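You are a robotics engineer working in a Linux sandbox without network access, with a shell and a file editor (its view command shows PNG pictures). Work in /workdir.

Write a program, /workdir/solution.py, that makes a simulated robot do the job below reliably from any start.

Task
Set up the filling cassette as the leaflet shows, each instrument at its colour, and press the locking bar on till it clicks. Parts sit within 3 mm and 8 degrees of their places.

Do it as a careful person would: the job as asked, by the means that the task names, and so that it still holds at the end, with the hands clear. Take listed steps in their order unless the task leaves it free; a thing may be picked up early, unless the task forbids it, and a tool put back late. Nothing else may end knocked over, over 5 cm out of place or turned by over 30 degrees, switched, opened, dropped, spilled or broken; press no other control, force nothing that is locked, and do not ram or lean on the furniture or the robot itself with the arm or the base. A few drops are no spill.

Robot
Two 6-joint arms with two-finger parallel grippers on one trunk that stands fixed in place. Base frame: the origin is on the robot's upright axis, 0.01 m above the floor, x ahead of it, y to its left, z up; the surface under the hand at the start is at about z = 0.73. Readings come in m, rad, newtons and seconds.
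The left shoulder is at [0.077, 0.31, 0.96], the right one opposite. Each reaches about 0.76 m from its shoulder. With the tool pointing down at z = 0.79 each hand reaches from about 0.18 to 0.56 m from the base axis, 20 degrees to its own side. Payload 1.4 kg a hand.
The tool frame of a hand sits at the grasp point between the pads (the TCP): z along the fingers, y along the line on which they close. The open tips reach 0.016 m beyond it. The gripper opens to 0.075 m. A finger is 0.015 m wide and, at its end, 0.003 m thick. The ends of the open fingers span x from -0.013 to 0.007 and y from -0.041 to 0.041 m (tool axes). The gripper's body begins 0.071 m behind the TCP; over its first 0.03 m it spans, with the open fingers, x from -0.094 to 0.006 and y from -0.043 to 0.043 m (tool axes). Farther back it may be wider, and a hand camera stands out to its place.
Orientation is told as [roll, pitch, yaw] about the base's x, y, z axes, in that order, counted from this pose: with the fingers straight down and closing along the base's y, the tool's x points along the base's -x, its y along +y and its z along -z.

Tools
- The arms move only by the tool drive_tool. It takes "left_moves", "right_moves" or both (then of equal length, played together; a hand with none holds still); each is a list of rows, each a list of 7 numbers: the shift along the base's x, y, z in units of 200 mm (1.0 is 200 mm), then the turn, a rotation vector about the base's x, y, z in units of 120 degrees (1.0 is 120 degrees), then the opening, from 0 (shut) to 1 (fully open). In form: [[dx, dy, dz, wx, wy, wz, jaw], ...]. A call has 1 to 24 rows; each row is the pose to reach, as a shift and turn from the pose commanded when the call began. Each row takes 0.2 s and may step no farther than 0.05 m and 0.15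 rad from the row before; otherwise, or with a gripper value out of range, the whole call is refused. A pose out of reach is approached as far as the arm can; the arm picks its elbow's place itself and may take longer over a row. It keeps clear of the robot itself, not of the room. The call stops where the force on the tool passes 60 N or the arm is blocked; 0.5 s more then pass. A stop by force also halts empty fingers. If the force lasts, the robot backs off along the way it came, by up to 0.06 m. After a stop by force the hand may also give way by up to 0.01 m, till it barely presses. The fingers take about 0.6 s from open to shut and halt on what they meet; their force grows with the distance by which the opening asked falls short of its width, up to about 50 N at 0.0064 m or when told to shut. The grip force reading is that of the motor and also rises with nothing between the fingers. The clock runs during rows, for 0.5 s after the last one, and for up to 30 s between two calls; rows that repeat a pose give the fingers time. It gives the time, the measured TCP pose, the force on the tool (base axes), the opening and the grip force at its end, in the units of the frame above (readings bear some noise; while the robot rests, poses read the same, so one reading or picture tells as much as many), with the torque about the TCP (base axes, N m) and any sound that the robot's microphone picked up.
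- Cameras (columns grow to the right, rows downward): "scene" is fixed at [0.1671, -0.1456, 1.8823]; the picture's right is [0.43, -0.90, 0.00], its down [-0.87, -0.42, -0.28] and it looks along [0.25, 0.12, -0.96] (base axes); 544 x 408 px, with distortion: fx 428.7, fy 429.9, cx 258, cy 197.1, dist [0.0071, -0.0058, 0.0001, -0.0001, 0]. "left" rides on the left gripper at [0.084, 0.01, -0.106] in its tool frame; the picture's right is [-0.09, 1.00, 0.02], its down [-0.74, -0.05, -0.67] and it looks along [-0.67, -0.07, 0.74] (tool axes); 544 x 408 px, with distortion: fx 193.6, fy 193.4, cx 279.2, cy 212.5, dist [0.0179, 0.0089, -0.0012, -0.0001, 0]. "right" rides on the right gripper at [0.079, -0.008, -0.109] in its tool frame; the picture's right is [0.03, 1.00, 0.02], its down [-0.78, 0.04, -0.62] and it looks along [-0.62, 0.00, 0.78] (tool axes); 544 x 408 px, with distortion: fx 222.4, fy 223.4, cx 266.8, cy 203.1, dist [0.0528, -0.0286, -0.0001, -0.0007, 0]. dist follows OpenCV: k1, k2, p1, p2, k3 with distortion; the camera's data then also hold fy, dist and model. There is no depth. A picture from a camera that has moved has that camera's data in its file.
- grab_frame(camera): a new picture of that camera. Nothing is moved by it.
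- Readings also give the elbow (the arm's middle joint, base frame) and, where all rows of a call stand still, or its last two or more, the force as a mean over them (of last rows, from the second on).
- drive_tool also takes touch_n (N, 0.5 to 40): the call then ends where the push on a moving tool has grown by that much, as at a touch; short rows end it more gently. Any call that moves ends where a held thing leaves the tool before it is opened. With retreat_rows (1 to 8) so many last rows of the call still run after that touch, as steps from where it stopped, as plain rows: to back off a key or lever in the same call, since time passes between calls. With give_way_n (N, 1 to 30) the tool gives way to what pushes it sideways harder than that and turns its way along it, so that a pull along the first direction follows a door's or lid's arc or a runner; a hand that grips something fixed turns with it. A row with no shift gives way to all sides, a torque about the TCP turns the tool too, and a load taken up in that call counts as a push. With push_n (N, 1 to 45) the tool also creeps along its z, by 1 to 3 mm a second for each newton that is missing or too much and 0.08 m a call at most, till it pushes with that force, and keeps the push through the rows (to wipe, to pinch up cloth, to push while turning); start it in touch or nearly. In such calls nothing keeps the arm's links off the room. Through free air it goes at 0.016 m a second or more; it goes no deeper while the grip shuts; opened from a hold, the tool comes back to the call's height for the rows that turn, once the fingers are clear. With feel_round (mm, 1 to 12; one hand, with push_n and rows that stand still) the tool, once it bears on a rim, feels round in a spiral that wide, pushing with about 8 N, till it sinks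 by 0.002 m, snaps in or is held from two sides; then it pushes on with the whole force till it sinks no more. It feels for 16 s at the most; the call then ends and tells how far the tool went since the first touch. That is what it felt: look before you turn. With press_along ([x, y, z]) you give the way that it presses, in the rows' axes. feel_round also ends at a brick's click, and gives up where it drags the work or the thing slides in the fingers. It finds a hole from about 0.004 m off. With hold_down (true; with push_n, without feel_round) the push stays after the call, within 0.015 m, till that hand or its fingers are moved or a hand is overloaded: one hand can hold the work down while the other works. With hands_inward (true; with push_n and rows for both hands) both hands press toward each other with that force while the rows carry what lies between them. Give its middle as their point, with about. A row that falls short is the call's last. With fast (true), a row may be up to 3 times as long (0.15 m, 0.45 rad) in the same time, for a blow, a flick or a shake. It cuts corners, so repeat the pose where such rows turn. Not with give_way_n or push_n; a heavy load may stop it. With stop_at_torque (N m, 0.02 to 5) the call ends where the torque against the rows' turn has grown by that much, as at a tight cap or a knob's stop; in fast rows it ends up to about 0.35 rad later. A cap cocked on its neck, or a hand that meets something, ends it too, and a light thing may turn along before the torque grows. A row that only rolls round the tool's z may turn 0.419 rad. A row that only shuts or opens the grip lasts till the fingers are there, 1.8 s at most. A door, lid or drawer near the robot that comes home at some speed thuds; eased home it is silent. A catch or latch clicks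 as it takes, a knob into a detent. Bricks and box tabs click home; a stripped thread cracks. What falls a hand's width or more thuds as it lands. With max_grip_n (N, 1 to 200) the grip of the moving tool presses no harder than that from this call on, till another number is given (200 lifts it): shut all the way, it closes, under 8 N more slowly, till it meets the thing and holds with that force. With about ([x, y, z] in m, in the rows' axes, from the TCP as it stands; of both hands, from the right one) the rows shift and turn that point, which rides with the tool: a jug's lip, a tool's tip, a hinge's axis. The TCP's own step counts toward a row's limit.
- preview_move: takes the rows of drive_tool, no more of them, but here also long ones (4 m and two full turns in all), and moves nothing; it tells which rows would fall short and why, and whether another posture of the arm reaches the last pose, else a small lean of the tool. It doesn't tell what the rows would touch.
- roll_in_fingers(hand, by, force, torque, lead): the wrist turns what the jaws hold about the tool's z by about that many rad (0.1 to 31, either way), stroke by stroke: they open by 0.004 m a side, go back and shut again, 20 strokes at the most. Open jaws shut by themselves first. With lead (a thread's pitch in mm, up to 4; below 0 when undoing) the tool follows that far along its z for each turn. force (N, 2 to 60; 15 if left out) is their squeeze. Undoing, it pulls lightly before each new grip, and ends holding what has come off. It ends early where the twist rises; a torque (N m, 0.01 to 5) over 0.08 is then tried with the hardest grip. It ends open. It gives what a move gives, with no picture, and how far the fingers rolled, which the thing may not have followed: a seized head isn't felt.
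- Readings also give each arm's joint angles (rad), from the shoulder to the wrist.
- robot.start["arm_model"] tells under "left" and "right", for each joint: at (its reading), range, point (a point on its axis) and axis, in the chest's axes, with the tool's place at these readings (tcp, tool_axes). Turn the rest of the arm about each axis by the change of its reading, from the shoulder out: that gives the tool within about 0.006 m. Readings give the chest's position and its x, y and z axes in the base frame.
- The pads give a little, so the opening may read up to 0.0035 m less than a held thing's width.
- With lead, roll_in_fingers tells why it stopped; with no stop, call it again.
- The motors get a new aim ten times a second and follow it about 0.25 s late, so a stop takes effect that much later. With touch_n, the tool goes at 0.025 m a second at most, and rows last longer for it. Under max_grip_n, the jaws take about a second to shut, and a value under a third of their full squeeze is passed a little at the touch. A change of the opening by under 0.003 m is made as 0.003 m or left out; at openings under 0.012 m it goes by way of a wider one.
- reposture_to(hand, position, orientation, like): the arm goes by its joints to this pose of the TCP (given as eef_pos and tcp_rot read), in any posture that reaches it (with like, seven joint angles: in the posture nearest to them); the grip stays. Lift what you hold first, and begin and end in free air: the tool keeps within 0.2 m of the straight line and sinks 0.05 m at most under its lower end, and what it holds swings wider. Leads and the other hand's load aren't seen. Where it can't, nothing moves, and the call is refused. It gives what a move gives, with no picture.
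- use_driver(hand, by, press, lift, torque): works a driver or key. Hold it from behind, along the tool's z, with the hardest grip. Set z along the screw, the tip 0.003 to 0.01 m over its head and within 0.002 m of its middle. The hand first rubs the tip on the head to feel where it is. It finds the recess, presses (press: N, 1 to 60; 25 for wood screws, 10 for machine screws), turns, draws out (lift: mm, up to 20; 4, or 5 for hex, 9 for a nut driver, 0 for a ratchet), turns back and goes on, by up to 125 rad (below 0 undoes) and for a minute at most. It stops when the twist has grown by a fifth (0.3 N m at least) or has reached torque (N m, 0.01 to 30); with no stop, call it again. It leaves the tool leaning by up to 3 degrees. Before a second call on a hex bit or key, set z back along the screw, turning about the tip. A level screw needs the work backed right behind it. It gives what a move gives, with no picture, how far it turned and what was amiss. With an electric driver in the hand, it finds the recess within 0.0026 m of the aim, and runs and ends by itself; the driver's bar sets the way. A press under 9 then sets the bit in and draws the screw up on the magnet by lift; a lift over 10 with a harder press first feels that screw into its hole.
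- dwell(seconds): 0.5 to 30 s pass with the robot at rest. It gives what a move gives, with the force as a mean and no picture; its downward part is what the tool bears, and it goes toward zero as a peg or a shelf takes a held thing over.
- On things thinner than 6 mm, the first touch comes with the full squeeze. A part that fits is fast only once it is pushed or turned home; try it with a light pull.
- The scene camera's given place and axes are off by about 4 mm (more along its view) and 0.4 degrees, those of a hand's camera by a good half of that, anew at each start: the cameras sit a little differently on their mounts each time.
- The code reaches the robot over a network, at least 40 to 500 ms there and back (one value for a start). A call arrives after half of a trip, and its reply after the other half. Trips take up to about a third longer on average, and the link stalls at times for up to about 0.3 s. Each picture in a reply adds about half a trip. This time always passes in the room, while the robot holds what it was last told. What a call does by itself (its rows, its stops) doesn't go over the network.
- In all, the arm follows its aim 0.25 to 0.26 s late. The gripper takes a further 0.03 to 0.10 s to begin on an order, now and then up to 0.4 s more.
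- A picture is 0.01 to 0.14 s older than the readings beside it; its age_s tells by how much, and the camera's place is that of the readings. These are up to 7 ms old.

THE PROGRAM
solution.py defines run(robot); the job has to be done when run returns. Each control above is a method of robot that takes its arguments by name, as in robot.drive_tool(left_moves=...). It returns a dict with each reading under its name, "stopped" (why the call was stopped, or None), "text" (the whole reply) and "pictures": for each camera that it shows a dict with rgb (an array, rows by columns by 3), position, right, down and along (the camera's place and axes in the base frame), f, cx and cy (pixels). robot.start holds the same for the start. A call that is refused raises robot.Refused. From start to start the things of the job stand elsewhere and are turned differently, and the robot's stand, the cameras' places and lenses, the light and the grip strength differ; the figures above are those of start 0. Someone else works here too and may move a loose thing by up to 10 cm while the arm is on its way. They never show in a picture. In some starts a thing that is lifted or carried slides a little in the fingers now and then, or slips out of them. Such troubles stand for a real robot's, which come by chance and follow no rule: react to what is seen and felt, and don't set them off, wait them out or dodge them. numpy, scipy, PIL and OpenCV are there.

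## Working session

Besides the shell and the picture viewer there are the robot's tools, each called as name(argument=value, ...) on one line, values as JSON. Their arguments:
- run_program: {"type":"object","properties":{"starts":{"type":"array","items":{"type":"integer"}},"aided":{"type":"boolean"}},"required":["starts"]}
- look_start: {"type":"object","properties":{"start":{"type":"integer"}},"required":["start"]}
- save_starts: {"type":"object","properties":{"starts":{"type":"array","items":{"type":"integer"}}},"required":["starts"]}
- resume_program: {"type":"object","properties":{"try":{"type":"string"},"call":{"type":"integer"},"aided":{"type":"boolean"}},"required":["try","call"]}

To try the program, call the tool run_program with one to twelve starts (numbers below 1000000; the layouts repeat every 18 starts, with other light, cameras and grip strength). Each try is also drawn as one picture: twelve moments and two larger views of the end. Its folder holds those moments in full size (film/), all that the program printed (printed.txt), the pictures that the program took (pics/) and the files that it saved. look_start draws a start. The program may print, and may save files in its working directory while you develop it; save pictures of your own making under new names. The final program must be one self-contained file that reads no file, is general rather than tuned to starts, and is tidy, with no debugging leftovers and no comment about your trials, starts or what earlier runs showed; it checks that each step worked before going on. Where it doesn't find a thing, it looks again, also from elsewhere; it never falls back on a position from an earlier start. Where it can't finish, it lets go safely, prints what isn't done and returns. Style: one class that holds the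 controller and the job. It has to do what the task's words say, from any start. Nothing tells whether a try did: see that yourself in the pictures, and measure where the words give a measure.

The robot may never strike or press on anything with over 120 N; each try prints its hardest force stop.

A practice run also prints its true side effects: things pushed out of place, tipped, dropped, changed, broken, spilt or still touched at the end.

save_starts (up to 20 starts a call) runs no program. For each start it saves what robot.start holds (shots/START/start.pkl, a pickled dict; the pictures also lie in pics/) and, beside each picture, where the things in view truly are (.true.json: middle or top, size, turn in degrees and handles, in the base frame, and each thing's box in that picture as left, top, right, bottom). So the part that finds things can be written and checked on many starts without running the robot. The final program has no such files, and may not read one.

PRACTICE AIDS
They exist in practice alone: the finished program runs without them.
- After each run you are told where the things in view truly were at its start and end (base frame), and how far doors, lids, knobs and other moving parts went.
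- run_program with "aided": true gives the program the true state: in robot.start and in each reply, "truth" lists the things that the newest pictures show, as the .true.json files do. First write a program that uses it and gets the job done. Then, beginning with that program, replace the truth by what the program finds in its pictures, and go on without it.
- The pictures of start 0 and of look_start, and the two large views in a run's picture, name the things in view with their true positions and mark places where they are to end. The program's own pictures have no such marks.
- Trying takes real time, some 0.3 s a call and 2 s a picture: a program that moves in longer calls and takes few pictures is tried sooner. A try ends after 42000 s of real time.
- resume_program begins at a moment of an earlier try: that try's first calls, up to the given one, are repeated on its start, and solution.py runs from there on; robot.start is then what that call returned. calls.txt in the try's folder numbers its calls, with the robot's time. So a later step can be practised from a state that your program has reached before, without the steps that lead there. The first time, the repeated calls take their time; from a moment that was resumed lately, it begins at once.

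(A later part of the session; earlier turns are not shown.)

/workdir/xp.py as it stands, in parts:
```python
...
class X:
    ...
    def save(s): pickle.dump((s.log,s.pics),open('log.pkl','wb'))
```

```bash
cd /workdir && sed -n 1,130p src/3b_job.py; ls . dev
```

```text
    # ------------------------------------------------------------ keeping track of things

    def seat(self, part):
        return self.cassette @ pose(part.place * self.unit) @ turn("z", part.yaw)

    def solids(self, part, T=None):
        return [apply(part.pose if T is None else T, solid * self.unit) for solid in part.kind.solids]

    def foot(self, part, T):
        return apply(T, part.kind.shape.corners * self.unit)[:, 2].min()

    def others(self, part=None):
        return [other for other in self.parts if other is not part and other.pose is not None]

    def screens(self, part):
        """Everything that may hide some of this part."""
        return self.others(part) + [Record(pose=self.cassette, kind=PATTERN.kind)]

    def over_cassette(self, T):
        return (abs((inv(self.cassette) @ T)[:2, 3]) < OUTLINE * self.unit).all()

    def offset(self, part, T, goal):
        """The largest distance, sideways and in height, of the part's ends from where they should be."""
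        points = part.kind.ends * self.unit
        error = min((apply(T @ option, points) - apply(goal, points) for option in part.turns[:2]), key=norm)
        return norm(error[:, :2], axis=1).max(), abs(error[:, 2]).max()

    def move_cassette(self, found):
        """Takes a new pose for the cassette and for all that lies in it."""
        held = [arm.held for arm in self.arms.values()]
        for part in self.others():
            if self.over_cassette(part.pose) and not any(part is other for other in held):
                part.pose = found @ inv(self.cassette) @ part.pose
        self.cassette = found

    def sight_cassette(self, view):
        """Measures the cassette's pose anew, as this hand in this posture sees it."""
        level = self.levelled(self.cassette, self.table + FLOOR_HEIGHT * self.unit)
        for guess, shift in ((self.cassette, 0.0025), (level, 0.002), (level, 0.005)):
            found = track_cassette(view, guess, shift, self.unit, self.others())
            log('    cassette', None if found is None else difference(found, self.cassette) * 1e3)  #dev
            if found is not None:
                return self.move_cassette(found)
        self.astray = True
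        raise RuntimeError("the cassette is not where it was")

    def regain_cassette(self):
        """Finds the cassette after it has been moved."""
        hand = HANDS[int(self.cassette[1, 3] + self.chance.normal(0, 0.05) > 0)]
        self.park(HANDS[hand == HANDS[0]])
        self.arms[hand].jaw = 1.0
        self.move_cassette(self.levelled(self.find_cassette(hand)[1], self.table + FLOOR_HEIGHT * self.unit))
        self.astray = False

    def at_rest(self, part, T, limit=0.03):
        """The pose with a tilt under the limit taken out; an instrument's roll is taken as none."""
        if part.kind is HANDLE:
            slope = np.arcsin(T[2, 0]) if abs(T[2, 0]) > limit else 0.0
            return pose(T[:3, 3], rot(UP * np.arctan2(T[1, 0], T[0, 0])) @ rot(-ACROSS * slope))
        index = abs(T[2, :3]).argmax()
        lean = np.cross(T[:3, index] * np.sign(T[2, index]), UP)
        middle = pose(part.kind.shape.points.mean(0) * self.unit)
        return nudged(T @ middle, np.r_[0, 0, 0, lean]) @ inv(middle) if norm(lean) < limit else T

    def grounded(self, view, part, T):
        """The pose, drawn toward the camera till the part does not reach into the cassette's floor or the table."""
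        floor = self.cassette if self.over_cassette(T) else pose(UP * (self.table - 0.5 * MM))
        sight = view.camera[:3, 3] - T[:3, 3]
        return pose(sight / sight[2] * max(-self.foot(part, inv(floor) @ T), 0)) @ T

    def fit(self, view, part, guess, frame, spread):
        """A fit of a lying part, with what its outline leaves open settled by other signs; or None."""
        fit = fit_part(view, part, guess, frame, spread, self.unit, self.screens(part))
        if fit and part.kind is STAND:
            fit.pose = by_the_burs(view, fit.pose, self.unit)
        if fit and len(part.turns) > 2:
            fit.pose = right_way_round(view, part, fit.pose, self.unit)
        if fit and part.kind.long:
            shift = by_the_ends(view, part, fit.pose, self.unit) @ inv(fit.pose)
            if norm(shift[:3, 3]) > 4 * MM:
                other = fit_part(view, part, shift @ fit.pose, shift @ frame, spread, self.unit, self.screens(part))
                fit = max(fit, other, key=merit)
        log_fit(view, part, guess, fit)  #dev
        return fit

    def refit(self, view, part, guess, shift, depth, tilt=0.005, ease=0.0):
        """A convincing fit of a lying part within about this shift, depth and tilt of a guess; or None."""
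        guess = self.at_rest(part, guess)
        corners = part.kind.shape.corners * self.unit
        yaw = 1e-4 if len(part.turns) > 2 and abs(guess[2, 2]) > 0.9 else min(shift / corners.max(), 0.15)
        frame = guess if part.kind is HANDLE else pose(apply(guess, corners.mean(0)))
        spread = np.diag([shift, shift, 0, 1e-4 if part.kind is HANDLE else tilt, tilt, yaw])
        eye = apply(inv(frame), view.camera[:3, 3])
        spread[2, :3] = depth * eye / norm(eye)
        fit = self.fit(view, part, guess, frame, spread)
        return fit if convincing(part, fit, ease) and not self.belied(view, part, fit.pose) else None

    def belied(self, view, part, T):
        """Whether things show that a part at this pose would hide: a rail's teeth, or the slots behind the holder."""
        if part.kind is not HOLDER:
            return part.kind is RAIL and T[2, 2] < -0.7 and teeth_show(view, T, self.unit)
        if "floor" not in view.maps:
            spread = np.diag([0.002] * 3 + [0.005] * 3)
            view.maps["floor"] = fit_part(view, PATTERN, self.cassette, view.tool, spread, self.unit, self.others(part))
        if view.maps["floor"] is None:
            return False
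        edges, eye = view.maps["floor"].edges, apply(inv(T), view.camera[:3, 3]) / self.unit
        behind = hidden(part.kind.shape, eye, apply(inv(T), edges.points) / self.unit) * edges.weights
        return behind @ agreement(*match_edges(view, edges)) > 0.34 * (behind.sum() + 6)

    def locate(self, view, part, just_seen=False):
        """Measures the pose of a lying part from close by. Unless it was just seen, it may also lie in another way."""
        shift, ease = (0.0015, 0.13) if just_seen else (0.004, 0.03)
        before, level = part.pose, self.at_rest(part, part.pose, 0.7)
        depth = 0.0015 + 1.5 * shift
        fits = [self.refit(view, part, level, shift, depth, ease=ease)]
        if not fits[0] or fits[0].edge < 0.6 or not np.allclose(level, self.at_rest(part, before)):
            fits += [self.refit(view, part, level, 2 * shift, depth),
                     self.refit(view, part, before, shift, depth, 30 * shift, ease)]
            if not just_seen and any(fits) and part.kind is not HANDLE:
                fits.append(self.detect(view, part, before[:2, 3], True, 0.04))
        best = fits[np.argmax([merit(fit) - 0.05 * rank for rank, fit in enumerate(fits)])]
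        if best is None:
            part.last, part.pose = before if part.last is None else part.last, None
            raise RuntimeError(f"the {part.name} is not where it was")
        if len(part.turns) > 2 and best.pose[:2, 2] @ before[:2, 2] < -0.4:
            best.pose = right_way_round(view, part, end_for_end(part, best.pose, self.unit), self.unit)
        part.last = part.pose = self.grounded(view, part, best.pose)

.:
__pycache__
a1.pkl
a1.py
a2.py
a3.py
b1.pkl
b1.py
b10.py
b11.py
b12.npy
b12.py
b13.py
b14.py
b2.py
b3.py
b3_0.pkl
b3_1.pkl
b3_10.pkl
b3_11.pkl
b3_12.pkl
b3_13.pkl
b3_2.pkl
b3_3.pkl
b3_4.pkl
b3_5.pkl
b3_6.pkl
b3_7.pkl
b3_8.pkl
b3_9.pkl
b4.py
b5.py
b6.py
b7.py
b8.py
b9.npy
b9.py
bias.npy
bias.py
blocked.py
brief.py
build.sh
c1.py
c2.pkl
c2.py
cal1.pkl
cal16.pkl
cal7.pkl
cam.py
cas0.py
cr.py
dev
drops.py
e1.py
e10.py
e11.py
e12.py
e13.py
e14.py
e15.py
e16.py
e17.py
e18.py
e19.py
e2.py
e20.py
e21.py
e22.pkl
e22.py
e23.py
e23.txt
e24.py
e25.py
e26.py
e27.py
e28.py
e29.pkl
e29.py
e3.py
e30.py
e35.txt
e4.npy
e4.py
e42.txt
e44.txt
e45.txt
e5.py
e6.py
e7.py
e8.npy
e8.py
e9.py
eall.txt
ed.py
ends.py
fin.py
g1.pkl
g1.py
g2.py
g3.py
h1.pkl
h1.py
h2.out
h2.pkl
h2.py
h3.pkl
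h3.py
h4.py
h5.py
h6.py
hcases.pkl
hcases_lying.pkl
hd.py
hp.py
hp2.py
hq.py
hr.py
hr2.py
hs.py
ht.py
ht_old.txt
j1.py
j2.py
j3.py
j4.pkl
j4.py
j5.py
job.py
k1.py
k2.py
kin.py
log.txt
m1.py
m2.py
m3.py
m4.pkl
m4.py
m5.py
m6.py
moved.py
nogrip.pkl
p1.py
p2.py
p3.py
p4.py
p5.py
p6.py
p7.py
p8.py
pics
press.pkl
presstest.py
q1.py
q10.py
q11.py
q12.py
q12a.txt
q12b.txt
q13.py
q14.py
q15.py
q16.py
q17.py
q18.py
q19.py
q2.py
q20.py
q20.txt
q21.py
q22.py
q23.pkl
q23.py
q24.py
q3.py
q4.py
q5.py
q6.py
q7.py
q8.py
q9.py
railseq.py
rec.py
runs
seg.sh
shots
show.py
side.py
slip.py
solution.py
solution_v10.py
solution_v11.py
solution_v7.py
solution_v8.py
solution_v9.py
src
src_v10
src_v11
src_v2
src_v3
src_v4
src_v5
src_v6
src_v7
src_v8
src_v8a
src_v8b
src_v8pre
src_v9
start0
t1.py
t2.py
t3.py
t4.py
tab.py
tab.txt
tomo.py
v
w1.py
w10.py
w11.pkl
w11.py
w12.py
w13.py
w14.py
w2.py
w3.py
w4.py
w5.py
w6.py
w7.py
w8.py
w9.py
xp.py
z.py

dev:
base.py
drop.py
fine.py
full.py
gap.py
model.py
rails.py
stand.py
```

```bash
cd /workdir && python3 -c "
from PIL import Image
d='runs/047_start200/pics/'
fs=['025_right','028_right','030_right','033_right']
im=Image.new('RGB',(1088,816))
for i,f in enumerate(fs): im.paste(Image.open(d+f+'.png'),(544*(i%2),408*(i//2)))
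im.resize((1632,1224),Image.LANCZOS).save('v/s200.png')
"; cat runs/047_start200/pics/025_right.json; cat dev/base.py | head -80
```

```text
{"position": [0.2892, -0.1078, 0.9943], "right": [-0.1027, 0.9883, -0.1127], "down": [0.5167, 0.1498, 0.843], "along": [0.85, 0.0284, -0.5261], "f": 230.1, "cx": 273.1, "cy": 208.4, "fy": 230.6, "dist": [0.041, -0.0028, -0.0, -0.0002, 0], "model": "radial", "age_s": 0.014}

# ======== development only
import pickle, time, os, copy
np.set_printoptions(precision=1, suppress=True, linewidth=200)
LOG = open('log.txt', 'a', buffering=1) if not os.environ.get('OFFLINE') else None if os.environ.get('V') else open(os.devnull, 'w')
def log(*a): print(*a, file=LOG)
class Tap:
    def __init__(s, robot): s.r = robot; s.start = robot.start; s.Refused = robot.Refused; s.n = 0; s.rec = []; s.truth = []
    def __getattr__(s, name):
        def f(**k):
            r = getattr(s.r, name)(**k); s.n += 1; s.rec.append((name, k, r))
            if name == 'grab_frame': s.truth = r.get('truth') or []
            if r.get('stopped'): log('  STOPPED', s.n, r['stopped'])
            for key in r:
                if 'sound' in key or 'hear' in key: log('  SOUND', s.n, key, r[key])
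            return r
        return f
def log_fit(view, part, guess, fit):
    if fit is None: log('    fit', getattr(view, 'n', ''), part.name, None)
    else: log('    fit', getattr(view, 'n', ''), part.name, difference(fit.pose, guess) * 1e3, 'sh %.2f e %.2f t %.2f f %.2f' % (fit.share, fit.edge, fit.tint, fit.fill), '' if convincing(part, fit) else 'NO')
def angles(T):
    y = T[:3, 1]; yaw = np.arctan2(-y[0], y[1]); roll = np.arcsin(y[2]); L = (rot(UP * yaw) @ rot(ALONG * roll)).T @ T[:3, 2]
    return 'yaw %.0f pitch %.0f roll %.0f' % tuple(np.degrees([yaw, np.arctan2(L[0], -L[2]), roll]))
```

View /workdir/v/s200.png

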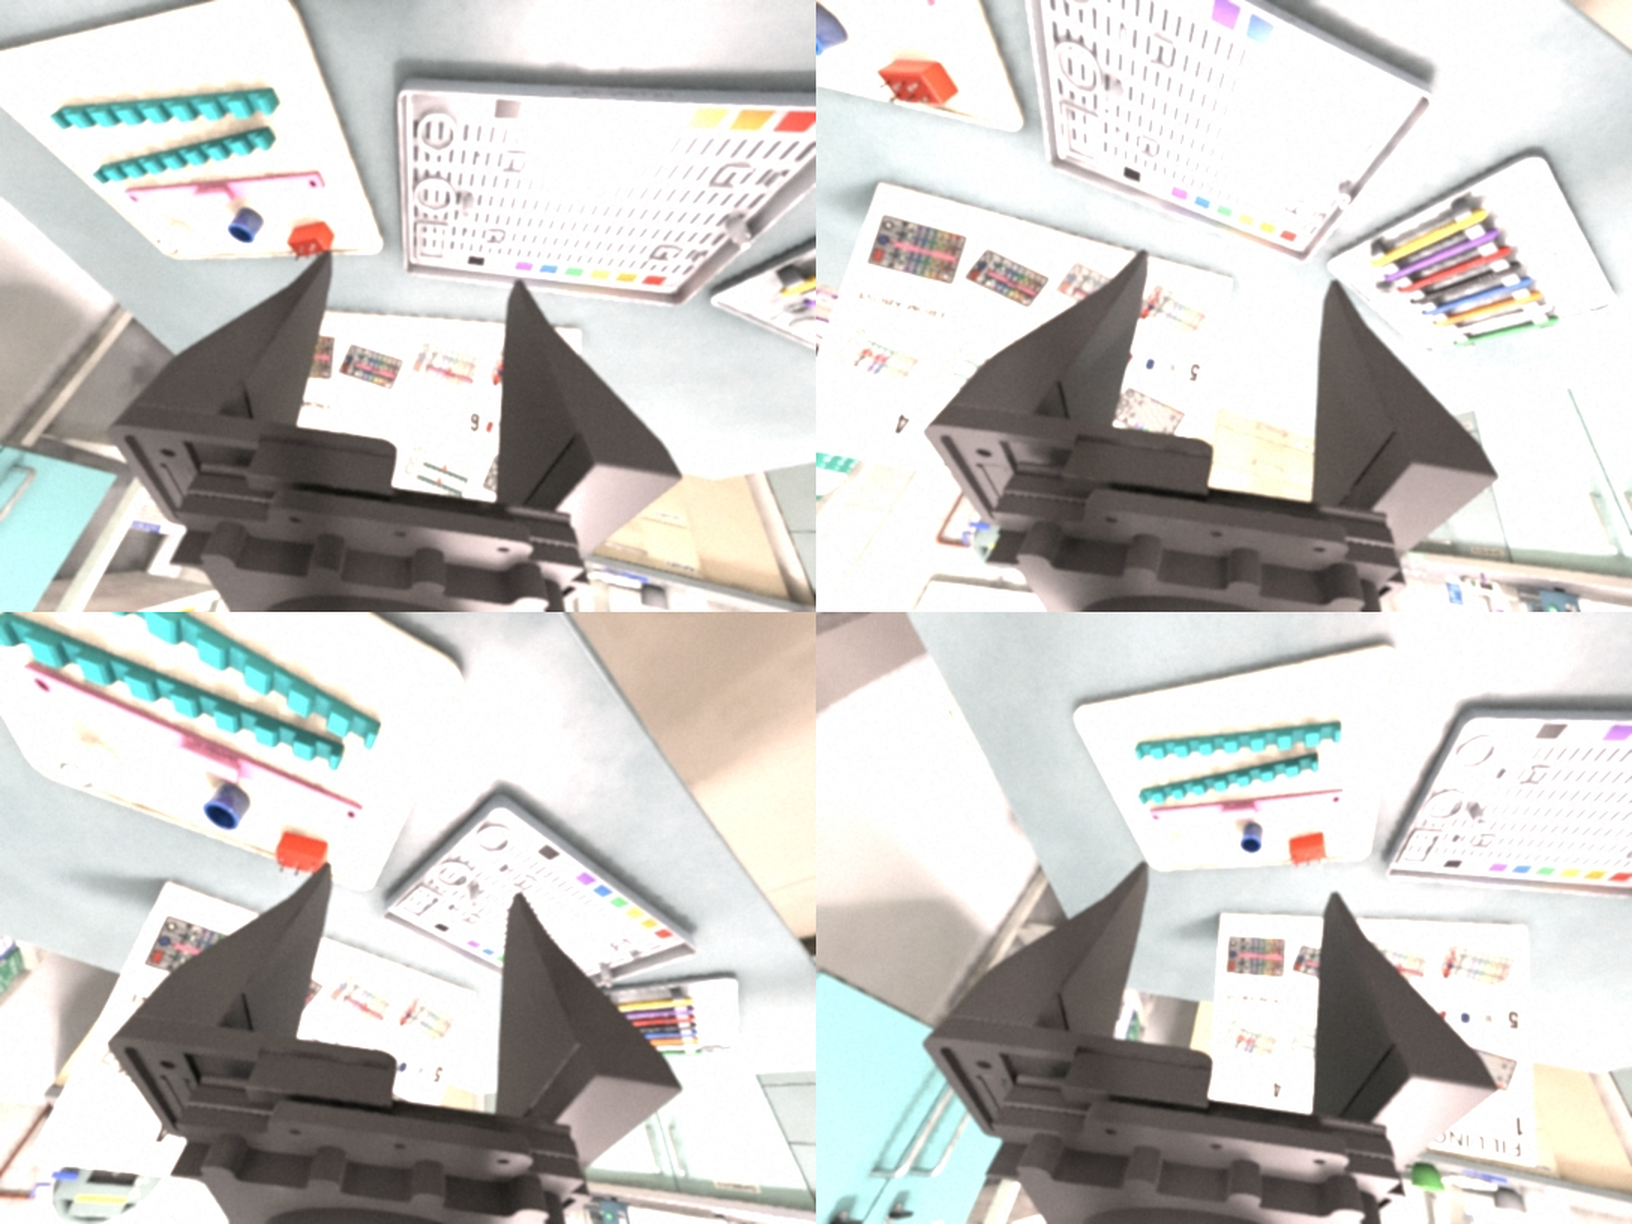

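```bash
cd /workdir && cat > x1.py <<'E'
import glob, numpy as np, re, cv2, json
seen={}
for d in sorted(glob.glob('runs/0*_start*')):
    s=int(d.split('start')[1].split('_')[0]) if d.split('start')[1].split('_')[0].isdigit() else None
    if s is None: continue
    row=[]
    for h in ('left','right'):
        fs=sorted(glob.glob(d+'/pics/*_%s.png'%h))
        if len(fs)<5: row=None;break
        a=[cv2.imread(f) for f in fs[:5]]
        row+= [ (a[0][:200].min(-1)>245).mean(), a[0].mean(), np.mean([(x[:200].min(-1)>245).mean() for x in a[1:5]]), np.mean([x[:200].mean() for x in a[1:5]])]
    if row: seen[s]=(d,row)
print(len(seen))
for h,k in (('left',2),('right',6)):
    print(h)
    L=sorted(seen.items(),key=lambda kv:-kv[1][1][k])
    for s,(d,r) in L[:12]: print(' ',d,np.round(r[k-2:k+2],2))
    print(' darkest'); 
    for s,(d,r) in sorted(seen.items(),key=lambda kv:kv[1][1][k+1])[:5]: print(' ',d,np.round(r[k-2:k+2],2))
E
python3 x1.py; python3 -c "
from PIL import Image
d='runs/047_start200/pics/'
fs=['000_right','000_left','000_scene','004_left']
im=Image.new('RGB',(1088,816))
for i,f in enumerate(fs): im.paste(Image.open(d+f+'.png'),(544*(i%2),408*(i//2)))
im.save('v/s200b.png')
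"
```

```text
150
left
  runs/045_start106 [2.0000e-02 1.5057e+02 5.0000e-02 1.6869e+02]
  runs/034_start55 [1.0000e-02 1.3931e+02 2.0000e-02 1.6277e+02]
  runs/028_start37 [1.0000e-02 1.3426e+02 2.0000e-02 1.5294e+02]
  runs/032_start44 [1.0000e-02 1.4797e+02 2.0000e-02 1.6739e+02]
  runs/031_start42 [0.0000e+00 1.5197e+02 2.0000e-02 1.5620e+02]
  runs/019_start58 [2.0000e-02 1.3482e+02 2.0000e-02 1.6550e+02]
  runs/014_start1 [0.0000e+00 1.1232e+02 2.0000e-02 1.4185e+02]
  runs/026_start20 [1.0000e-02 1.3766e+02 1.0000e-02 1.5089e+02]
  runs/013_start15 [1.0000e-02 1.2849e+02 1.0000e-02 1.5564e+02]
  runs/022_start32 [0.0000e+00 1.3539e+02 1.0000e-02 1.4882e+02]
  runs/042_start82 [0.0000e+00 1.4236e+02 1.0000e-02 1.7419e+02]
  runs/046_start137 [0.0000e+00 1.3443e+02 1.0000e-02 1.5504e+02]
 darkest
  runs/047_start205 [  0.    91.59   0.   100.58]
  runs/023_start62 [  0.    88.16   0.   101.18]
  runs/043_start500012 [  0.    90.94   0.   101.27]
  runs/043_start97 [  0.    98.05   0.   102.43]
  runs/019_start59 [  0.    90.69   0.   102.6 ]
right
  runs/047_start200 [1.9000e-01 1.8968e+02 4.9000e-01 2.2829e+02]
  runs/044_start83 [4.0000e-02 1.5966e+02 1.2000e-01 1.7612e+02]
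  runs/018_start23 [3.0000e-02 1.7048e+02 7.0000e-02 1.7637e+02]
  runs/046_start137 [2.0000e-02 1.3196e+02 5.0000e-02 1.6861e+02]
  runs/026_start20 [1.0000e-02 1.2791e+02 4.0000e-02 1.7078e+02]
  runs/047_start216 [3.0000e-02 1.6132e+02 4.0000e-02 1.7186e+02]
  runs/046_start168 [0.0000e+00 1.1957e+02 4.0000e-02 1.5354e+02]
  runs/043_start98 [3.0000e-02 1.2598e+02 3.0000e-02 1.4834e+02]
  runs/043_start500008 [1.0000e-02 1.2930e+02 3.0000e-02 1.6759e+02]
  runs/045_start115 [0.0000e+00 1.2424e+02 3.0000e-02 1.5351e+02]
  runs/035_start80 [0.0000e+00 1.3375e+02 2.0000e-02 1.6098e+02]
  runs/019_start57 [0.0000e+00 1.1475e+02 2.0000e-02 1.3220e+02]
 darkest
  runs/014_start9 [ 0.   59.21  0.   75.03]
  runs/012_start0 [  0.    96.7    0.   101.51]
  runs/042_start92 [  0.   105.47   0.   102.35]
  runs/047_start205 [  0.    95.97   0.   104.84]
  runs/045_start104 [1.0000e-02 1.0873e+02 0.0000e+00 1.0605e+02]
```

View /workdir/v/s200b.png

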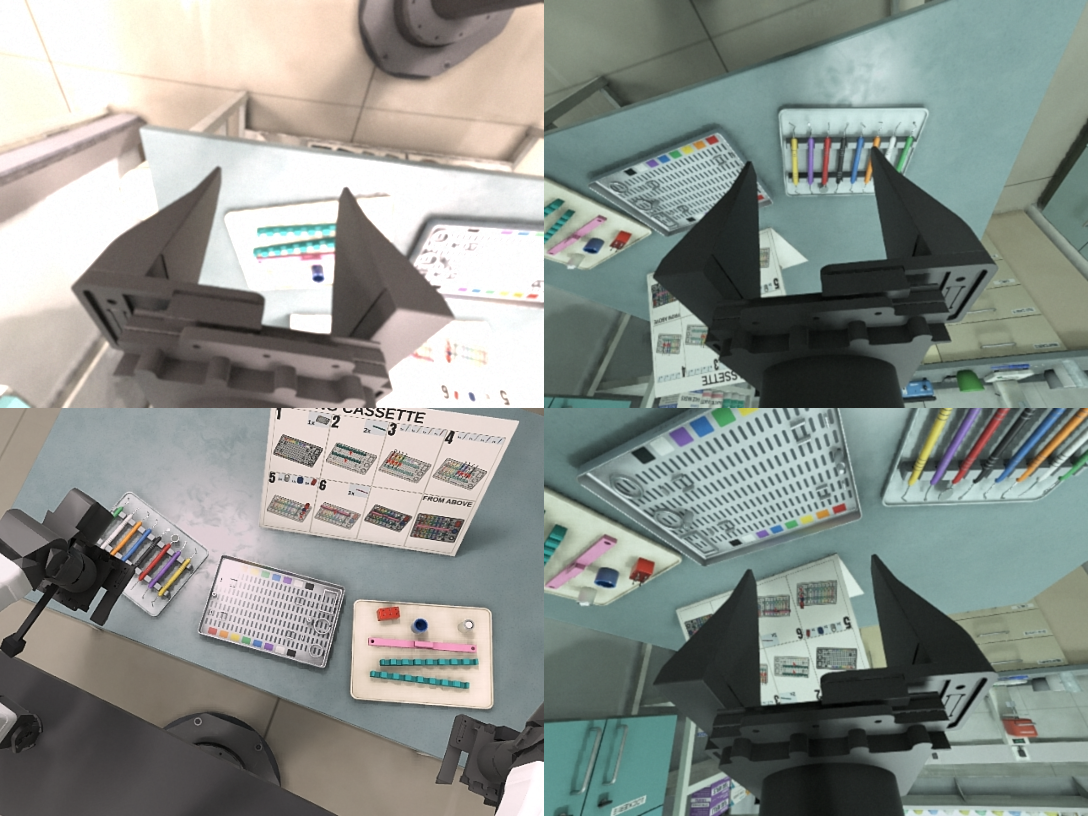

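```bash
cd /workdir && cat src/2b_parts.py
```

```text
# ---------------------------------------------------------------- finding parts

def hidden(shape, eye, points):
    """Whether the body lies between the eye and each point, all in the body's frame."""
    result = np.zeros(len(points), bool)
    for planes in shape.planes:
        near, far = points @ planes[:, :3].T + planes[:, 3] + 0.15, planes[:, :3] @ eye + planes[:, 3]
        crossing = near / (near - far + 1e-9)
        enter = np.where(near > 0, np.where(far > 0, 2, crossing), 0).max(1)
        leave = np.where((near <= 0) & (far > 0), crossing, 1).min(1)
        result |= enter < leave
    return result


def outline(view, shape, T, unit, others):
    """The points on a body's edges that the camera sees. Normals point out of the body's colour."""
    sight = apply(inv(T), view.camera[:3, 3]) / unit - shape.points
    sight /= norm(sight, axis=1, keepdims=True)
    left, right = (sight * shape.left).sum(1), (sight * shape.right).sum(1)
    bend = (shape.left * shape.right).sum(1)
    border = np.where(bend > 0.99995, left > 0.35, (left > 0) != (right > 0))
    index = np.flatnonzero(border | ((bend < 0.75) & (np.minimum(left, right) > 0.12)))
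    index = index[~hidden(shape, apply(inv(T), view.camera[:3, 3]) / unit, shape.points[index])]
    points = apply(T, shape.points[index] * unit)
    pixels = project(view, points)
    along = project(view, points + shape.steps[index] @ T[:3, :3].T * unit) - pixels
    lengths = norm(along, axis=1) + 1e-6
    normals = along[:, ::-1] * [-1, 1] * (np.where(left[index] > 0, 1, -1) / lengths)[:, None]
    seen = (sample(view.free, pixels[:, None] + normals[:, None] * [[-2], [2]]).min(1) > 0.99)
    seen &= apply(inv(view.camera), points)[:, 2] > 0.02
    for other in others:
        if norm(other.pose[:3, 3] - T[:3, 3]) < 0.17:
            back = inv(other.pose)
            seen &= ~hidden(other.kind.shape, apply(back, view.camera[:3, 3]) / unit, apply(back, points) / unit)
    return Record(points=points[seen], pixels=pixels[seen], normals=normals[seen], border=border[index][seen],
                  drawn=bend[index][seen] > 0.99995, weights=np.minimum(lengths[seen] / 3, 1),
                  share=lengths[seen].sum() / (lengths.sum() + 1e-9))


def pixel_slopes(view, edges, frame, spread):
    """How the edge points' pixels move when the body makes each of the spread's moves."""
    moves = [frame @ twist(step) @ inv(frame) for step in spread * 0.01]
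    return np.stack([project(view, apply(move, edges.points)) - edges.pixels for move in moves], -1) * 100


def gradients(image, sigma):
    smooth = blur(image, sigma)
    return cv2.Sobel(smooth, -1, 1, 0, ksize=1) / 2, cv2.Sobel(smooth, -1, 0, 1, ksize=1) / 2


def edge_tensor(view, sigma):
    """Strength and direction of the picture's edges, above their local mean."""
    if sigma not in view.maps:
        gx, gy = gradients(np.log(view.rgb + 25), 0.6)
        tensor = np.stack([(gx * gx).mean(-1), (gx * gy).mean(-1), (gy * gy).mean(-1)], -1)
        strength = np.sqrt(tensor[..., :1] + tensor[..., 2:])
        tensor *= view.free[..., None] / ((strength + 0.01) * (strength + 0.08))
        view.maps[sigma] = blur(tensor, 0.7 * sigma) - blur(tensor, 3 * sigma)
    return view.maps[sigma]


def search_edges(view, edges, slopes, colour, start, width, sigma):
    """Random search for the move, in spreads, that lays the outline on the picture's edges and colour."""
    rng = np.random.default_rng(0)
    across = (slopes * edges.normals[..., None]).sum(1)
    leverage = (across @ inv(across.T * edges.weights @ across + 20 * np.eye(6)) * across).sum(1)
    importance = np.cumsum(edges.weights * (leverage + 1e-9) ** 0.7)
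    chosen = np.searchsorted(importance, (np.arange(200) + 0.5) / 200 * importance[-1])
    nx, ny = edges.normals[chosen].T
    outward = -2.5 * sigma * edges.tinted[chosen]
    factors = np.stack([nx * nx, 2 * nx * ny, ny * ny], -1) * 2, np.stack([nx * outward, ny * outward], -1)
    images = edge_tensor(view, sigma), np.stack(gradients(likeness(view, colour), sigma), -1) * view.free[..., None]
    tries = rng.normal(size=(1500, 6)) @ width
    tries[0] = 0
    for _ in range(4):
        pixels = edges.pixels[chosen] + np.einsum("ijk,nk->nij", slopes[chosen], tries, optimize=True)
        score = sum(sample(image, pixels).reshape(len(tries), -1) @ factor.ravel() / len(chosen)
                    for image, factor in zip(images, factors))
        best = tries[np.argsort(0.008 * ((start + tries) ** 2).sum(1) - score)[:25]]
        jitter = rng.multivariate_normal(np.zeros(6), np.cov(best.T) / 2, 500)
        tries = np.vstack([best, best[rng.integers(25, size=500)] + jitter])
    return tries[0]


def match_edges(view, edges):
    """For each edge point: how far along its normal the picture's edge lies, in pixels, and its strength."""
    steps = np.arange(-6, 7) / 2
    tangents = edges.normals[:, ::-1] * [1, -1]
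    profile = sum(sample(view.rgb, (edges.pixels + side * tangents)[:, None] + steps[:, None] * edges.normals[:, None])
                  for side in (-1, 0, 1)) / 3
    slope = norm(profile[:, 2:] - profile[:, :-2], axis=-1) / (profile.mean((1, 2))[:, None] + 25)
    peaks = (slope[:, 1:-1] >= slope[:, :-2]) & (slope[:, 1:-1] > slope[:, 2:])
    best = (peaks * slope[:, 1:-1] * np.exp(-steps[2:-2] ** 2 / 3)).argmax(1)
    rows = np.arange(len(best))
    offsets = steps[best + 2] + peak_offset(slope[rows, best], slope[rows, best + 1], slope[rows, best + 2]) / 2
    strength = peaks[rows, best] * slope[rows, best + 1]
    return np.clip(offsets, -3, 3), strength ** 2 / (strength ** 2 + 0.1 ** 2)


def agreement(offsets, strength):
    return strength * np.exp(-(offsets / 0.8) ** 2)


def solve_edges(edges, across, offsets, strength, start):
    """The move, in spreads, that fits the matched edges; the outline may also be a little fat or thin."""
    A, step = np.c_[across, 0.15 * edges.border], np.zeros(7)
    for scale in (1.0, 0.6, 0.4, 0.4):
        weights = edges.weights * strength / (1 + ((offsets - A @ step) / scale) ** 2) / 0.6 ** 2
        step = np.linalg.solve(A.T * weights @ A + np.eye(7), A.T * weights @ offsets - np.r_[start, 0])
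    return step[:6]


def fit_part(view, part, guess, frame, spread, unit, others=()):
    """The part's pose near a guess, or None. The spread's six rows are the guess's likely errors in the frame."""
    total, width = np.zeros(6), np.eye(6)
    for sigma in (4, 2, 1, 0, 0, 0):
        T = frame @ twist(total @ spread) @ inv(frame) @ guess
        edges = outline(view, part.kind.shape, T, unit, others)
        if edges.weights.sum() < 12:
            return None
        edges.tinted = edges.drawn if part.kind is HOLDER else edges.border
        slopes = pixel_slopes(view, edges, frame, spread)
        across = (slopes * edges.normals[..., None]).sum(1)
        stiffness = across.T @ across / len(across)
        if not sigma:
            offsets, strength = match_edges(view, edges)
            total += solve_edges(edges, across, offsets, strength, total)
        elif np.trace(stiffness) > sigma ** 2:
            total += search_edges(view, edges, slopes, part.colour, total, width, sigma)
            width = np.linalg.cholesky(inv(np.eye(6) + stiffness / (0.4 * sigma) ** 2)).T
    inner, outer = sample(likeness(view, part.colour), edges.pixels + edges.normals * [[[-1]], [[1]]])
    if part.kind is HOLDER:
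        wall = outline(view, PLAIN_WALL, T, unit, others)
        fill = 1 - (wall.weights @ match_edges(view, wall)[1] + 1) / (wall.weights.sum() + 8)
        tint = np.average((inner - outer) * edges.tinted, weights=edges.weights) / 2 + fill - 0.8
    else:
        body = cover(view, [apply(T, piece * unit) for piece in part.kind.shape.pieces], 0) * view.free
        fill = (body * likeness(view, part.colour)).sum() / (body.sum() + 1)
        tint = np.average(inner - outer, weights=edges.weights * edges.tinted + 1e-9)
    return Record(pose=frame @ twist(total @ spread) @ inv(frame) @ guess, edges=edges, share=edges.share,
                  edge=np.average(agreement(offsets, strength), weights=edges.weights), tint=tint, fill=fill)


def track_cassette(view, guess, shift, unit, others):
    """The cassette's pose close to a guess, or None. As the slots repeat, patches and rims have to fit best there."""
    fit = fit_part(view, PATTERN, guess, view.tool, np.diag([shift] * 3 + [2.5 * shift] * 3), unit, others)
    if fit is None or fit.edge < 0.42:
        return None
    points = apply(inv(fit.pose), fit.edges.points) / unit
    unique = (points[:, 2] > 1) | (abs(points[:, 1]) > 70)
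    points, normals, weights = points[unique], fit.edges.normals[unique], fit.edges.weights[unique]
    scores = []
    for step in box((0, -10, 10, -20, 20, -30, 30), (0, -20, 20), (0,)):
        edges = Record(pixels=project(view, apply(fit.pose, (points + step) * unit)), normals=normals)
        scores.append(weights @ agreement(*match_edges(view, edges)) / (weights.sum() + 5))
    as_expected = norm(difference(fit.pose, guess)[:2]) < 0.005
    least = min(0.18 + weights.sum() / 1500, 0.3) if as_expected else 0.3
    return fit.pose if scores[0] + 0.04 * as_expected > max(least, *scores[1:]) else None


def merit(fit):
    return fit.edge + fit.tint if fit else -1.0


def convincing(part, fit, ease=0.0):
    """Whether a fit shows the part's edges and its colour; the ease counts as so much more of its edges."""
    if fit is None:
        return False
    edge = fit.edge + ease
    if part.colour in HUES:
        return fit.fill > 0.2 and edge > 0.25 and fit.fill + edge + fit.tint > 1.05 - ease
    if part.kind is HOLDER:
        return edge > 0.28 and fit.fill + 0.4 * edge > 0.9 and edge + fit.tint > 0.42
    return edge > 0.36 and fit.tint > 0.07 - ease / 4 and edge + fit.tint > 0.52


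def resting(kind, rest, unit):
    """The pose of a part that lies this way with its middle over the origin."""
    corners = apply(rest, kind.shape.corners) * unit
    middle = (corners.min(0) + corners.max(0)) / 2
    return pose(-np.r_[middle[:2], corners[:, 2].min()]) @ rest


def either_side(image, pixels, axis):
    return np.array([np.roll(image, side * pixels, axis) for side in (-1, 1)])


def blob_peaks(view, part, lying, middle, unit):
    """Scored poses around a place on a support at which a small part's colour shows."""
    grid = plane_grid(*[np.arange(-110, 111) * 0.002] * 2) + middle
    colour = sample(likeness(view, part.colour) * view.free, project(view, grid + UP * 14 * unit))
    score = blur(colour, 5) - blur(colour, 15)
    for v, u in np.argwhere((score == cv2.dilate(score, np.ones((9, 9)))) & (score > max(0.1, score.max() / 2))):
        for yaw in range(0, 180, 30):
            yield score[v, u], pose(grid[v, u]) @ turn("z", yaw) @ lying


def stripe_peaks(view, part, lying, middle, unit):
    """The same for a long part. An instrument also shows by its flanks and its two rows of rings."""
    corners = apply(lying, part.kind.shape.corners * unit)
    length, width = (2 * corners.max(0)[:2] / MM).astype(int)
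    grid = plane_grid(*[np.arange(-220, 221) * MM] * 2)
    layers = sample(np.stack([likeness(view, part.colour) * view.free, np.log(view.rgb.mean(-1) + 25)], -1),
                    project(view, grid + middle + UP * 0.55 * corners[:, 2].max()))
    for yaw in range(0, 180, 3):
        colour, light = cv2.split(cv2.warpAffine(layers, cv2.getRotationMatrix2D((220, 220), yaw, 1), (441, 441)))
        beside = either_side(cv2.blur(colour, (length, 3)), width // 2 + 3, 0).max(0)
        score = cv2.blur(colour, (length, width - 2)) - 0.5 * beside
        if part.kind is HANDLE:
            rings, flanks = np.tanh(25 * np.abs(gradients(light, 0.5)))
            score += either_side(cv2.blur(flanks - rings, (length, 3)), width // 2, 0).min(0)
            score += either_side(cv2.blur(rings, (15, 5)), length // 4, 1).min(0) - cv2.blur(rings, (31, 5))
        peaks = (score == cv2.dilate(score, np.ones((15, 15)))) & (score > max(0.15, 0.7 * score.max()))
        for v, u in np.argwhere(peaks):
            yield score[v, u], pose(middle) @ turn("z", yaw) @ pose(grid[v, u]) @ lying


def edge_peaks(view, part, lying, middle, unit):
    """The same for bare steel. It shows by edges on its outline, by none across its wall, and lying by its shading."""
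    shifts = plane_grid(*[np.arange(-10, 10) * 0.002] * 2).reshape(-1, 1, 3)
    slopes = np.stack(gradients(np.log(view.rgb.mean(-1) + 25), 0.8), -1) * view.free[..., None] / 0.03
    for tile in plane_grid(*[np.arange(-3, 4) * 0.04] * 2).reshape(-1, 3):
        for yaw in range(0, 1 if abs(lying[2, 2]) > 0.9 else 360, 18):
            T = pose(middle + tile) @ turn("z", yaw) @ lying
            score = 0
            for shape, sign in ((part.kind.shape, 1), (PLAIN_WALL, -1)):
                edges = outline(view, shape, T, unit, ())
                (nx, ny), weights = edges.normals[::2].T, edges.weights[::2]
                pixels = project(view, edges.points[::2] + shifts)
                factors = np.c_[nx * nx - ny * ny / 2, 3 * nx * ny, ny * ny - nx * nx / 2]
                signs = sign * np.tanh(10 * np.maximum((sample(edge_tensor(view, 1.5), pixels) * factors).sum(-1), 0))
                if shape is PLAIN_WALL and abs(lying[2, 2]) < 0.9:
                    gx, gy = np.moveaxis(sample(slopes, pixels), -1, 0)
                    signs += 0.7 * (np.tanh(abs(gx * ny - gy * nx)) - np.tanh(abs(gx * nx + gy * ny)))
                score = score + signs @ weights / (weights.sum() + 5)
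            if score.max() > 0.2:
                yield score.max(), pose(shifts[score.argmax(), 0]) @ T


def part_candidates(view, part, rest, middle, unit):
    """A few different poses at which a part may lie in this way around a place on a support, best first."""
    lying, kept, axis = resting(part.kind, rest, unit), [], 2 if len(part.turns) > 2 else 1
    reach = abs(part.kind.shape.corners).max(0) * unit * 0.5 + 0.008
    peaks = edge_peaks if part.kind is HOLDER else stripe_peaks if part.kind.long else blob_peaks
    for _, T in sorted(peaks(view, part, lying, middle, unit), key=lambda peak: -peak[0]):
        twins = [other for other in kept if (abs((inv(other) @ T)[:3, 3]) < reach).all()
                 and (part.kind.long or abs(other[:3, axis] @ T[:3, axis]) > 0.9)]
        if not twins and len(kept) < (4 if part.kind.long else 9):
            kept.append(T)
    return kept if abs(rest[2, 2]) > 0.9 else kept + [T @ inv(lying) @ turn("z", 180) @ lying for T in kept]


def wall_light(view, T, unit, heights):
    """The brightness of the holder's wall at these heights, from side to side."""
    eye = apply(inv(T), view.camera[:3, 3])
    angles = np.arctan2(eye[1], eye[0]) + np.arcsin(np.linspace(-0.8, 0.8, 13))
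    return brightness(view, apply(T, np.array([[rot(UP * a) @ [12, 0, z] for a in angles] for z in heights]) * unit))


def telltale(view, part, fit, unit):
    """How plainly a part without a hue shows its rings or, the holder, its round wall or white top; 1 is plain."""
    if part.kind is HOLDER:
        wall = wall_light(view, fit.pose, unit, np.arange(8, 27, 1.5))
        profile = np.median(wall, axis=0)
        shading = np.median(abs(np.diff(profile))) - 0.3 * abs(wall - profile).mean()
        shading /= 0.018 if abs(fit.pose[2, 2]) > 0.7 else 0.05
        middle, ring = brightness(view, apply(fit.pose, np.array([circle(3, 34.2), circle(8.3, 34.2)]) * unit))
        top = (fit.pose[2, 2] > 0.7) * (np.percentile(middle - ring, 25) - 0.1) / 0.2
        return max(shading, top, (fit.tint - fit.fill + 0.8) / 0.1, 0)
    eye = apply(inv(fit.pose), view.camera[:3, 3]) * [0, 1, 1]
    lines = np.array([[rot(ALONG * angle) @ eye * 5 / norm(eye) + np.outer(np.arange(18, 34, 0.5), side * ALONG)
                       for angle in (-0.5, 0, 0.5)] for side in (-1, 1)])
    power = abs(np.fft.rfft(brightness(view, apply(fit.pose, lines * unit)).mean(1))) ** 2
    return 2 * (power[:, 4] / (power[:, 2:].sum(1) + 0.02)).max()


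def credit(view, part, fit, unit):
    """Above zero for a fit that is likelier the part than something that only looks like it."""
    if fit is None:
        return -0.3
    stance = (0.2 * (part.kind is HOLDER), 0.2, 0.1)[round(fit.pose[2, 2])]
    signs = 1 if part.colour in HUES else min(telltale(view, part, fit, unit), 1)
    return merit(fit) + stance + 0.35 * signs - (1.2 if part.colour in COLOURS[6:] else 1.0)


def mirror_lead(view, T, unit):
    """How much more a round, plain head shows at the +x end of the mirror's handle than at the other."""
    strengths = []
    for x in (72.5, -72.5):
        points = apply(T, np.array([circle(radius, 0, x) for radius in np.arange(0.5, 13)]) * unit)
        seen = sample(view.free, project(view, points)).min(0) > 0.99
        if seen.mean() < 0.6:
            return 0.0
        steps = abs(np.diff(brightness(view, points), axis=0))[:, seen]
        strengths.append(np.median(steps[6:].max(0)) - 1.2 * np.median(steps[:6].max(0)))
    return strengths[0] - strengths[1]


def by_the_ends(view, part, T, unit):
    """A long part's pose, shifted so that its colour shows from end to end; a rail's by whole teeth."""
    step, heights = (26, (15,)) if part.kind is RAIL else (3, (2, 4))
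    count, spare = round(2 * part.kind.shape.corners.max() / step), 80 // step
    starts = (np.arange(count + 2 * spare) - spare - count / 2) * step
    cells = np.array([box((x + 0.15 * step, x + 0.85 * step), (0,), heights) for x in starts])
    pixels = project(view, apply(T, cells * unit))
    shows = sample(likeness(view, part.colour) * view.free, pixels).max(1) - 0.3 * sample(view.free, pixels).min(1)
    shifts = np.arange(-spare, spare + 1)
    best = np.argmax(np.convolve(shows, np.ones(count), "valid") - 0.1 * abs(shifts))
    return T @ pose(ALONG * step * unit * shifts[best])


def teeth_show(view, T, unit):
    """Whether light and shade alternate along what this pose takes for the rail's plain underside."""
    points = apply(T, np.outer(np.arange(-91, 91), ALONG).reshape(7, 26, 3) * unit)
    light = brightness(view, points)[sample(view.free, project(view, points)).min(1) > 0.99]
    return 2 * (np.ptp(light, axis=1) > 0.22).sum() > len(light)


def end_for_end(part, T, unit):
    return T @ pose(UP * part.kind.shape.corners.max() * unit) @ turn("x", 180)


def right_way_round(view, part, T, unit):
    """A round part's pose, turned end for end if the cup's dark mouth or the seam at the holder's foot says so."""
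    if part.kind is HOLDER:
        depths = []
        for heights in (np.arange(1.5, 8, 0.5), np.arange(26.5, 33, 0.5)):
            light = wall_light(view, T, unit, heights).mean(1)
            depths.append((np.minimum(light[:-6], light[6:]) - light[3:-3]).max())
        wrong = abs(T[2, 2]) < 0.7 and depths[1] > max(depths[0], 0) + 0.015
    else:
        eye = apply(inv(T), view.camera[:3, 3]) / unit - UP * 14
        blue = cover(view, [apply(T, CUP.shape.corners * unit)], 0) * view.free * likeness(view, part.colour) > 0.5
        pixels = project(view, apply(T, circle(5, 14 + np.copysign(14, eye[2])) * unit))
        if abs(eye[2]) - 14 < 0.22 * norm(eye) or blue.sum() < 30 or sample(view.free, pixels).min() < 0.99:
            return T
        shine = np.median(sample(view.rgb[..., 1], pixels)) / np.percentile(view.rgb[blue, 1], 90)
        view.shine = shine  #dev
        wrong = shine > 0.56 if eye[2] > 0 else shine < 0.46
    return end_for_end(part, T, unit) if wrong else T


def burs_show(view, T, unit):
    """How plainly the burs show where this pose of their stand puts them: as dark lines, and as marks on its top."""
    red, sight = np.log(view.rgb[..., 0] + 25), view.camera[:3, 3] - apply(T, UP * 24.5 * unit)
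    aside = np.cross(T[:3, 2], sight)
    burs = apply(T, box((-5, 5), (-14, 0, 14), range(25, 38, 2)) * unit)
    left, bur, right = sample(red, project(view, burs + aside / norm(aside) * unit * [[[-2.5]], [[0]], [[2.5]]]))
    top = project(view, apply(T, box(range(-7, 8, 2), np.linspace(-17, 17, 33), (24.5,)) * unit))
    seen = sight @ T[:3, 2] > 0.2 * norm(sight) and sample(view.free, top).mean() > 0.9
    thirds = sample(red, top).reshape(8, 3, 11)
    marks = np.median((thirds[..., [0, -1]].min(-1) - thirds.min(-1)).mean(0))
    return max(np.mean(np.minimum(left, right) - bur), 0) + seen * (marks - 0.04)


def by_the_burs(view, T, unit):
    """The bur stand's pose, turned so that its burs are on the face where they show."""
    middle = pose(UP * 12.4 * unit)
    poses = [T @ middle @ turn("y", angle) @ inv(middle) for angle in (0, 90, 180, 270)]
    return max(poses, key=lambda P: burs_show(view, P, unit) + 0.017 * (P is poses[0]) - (P[2, 2] < -0.7))
```

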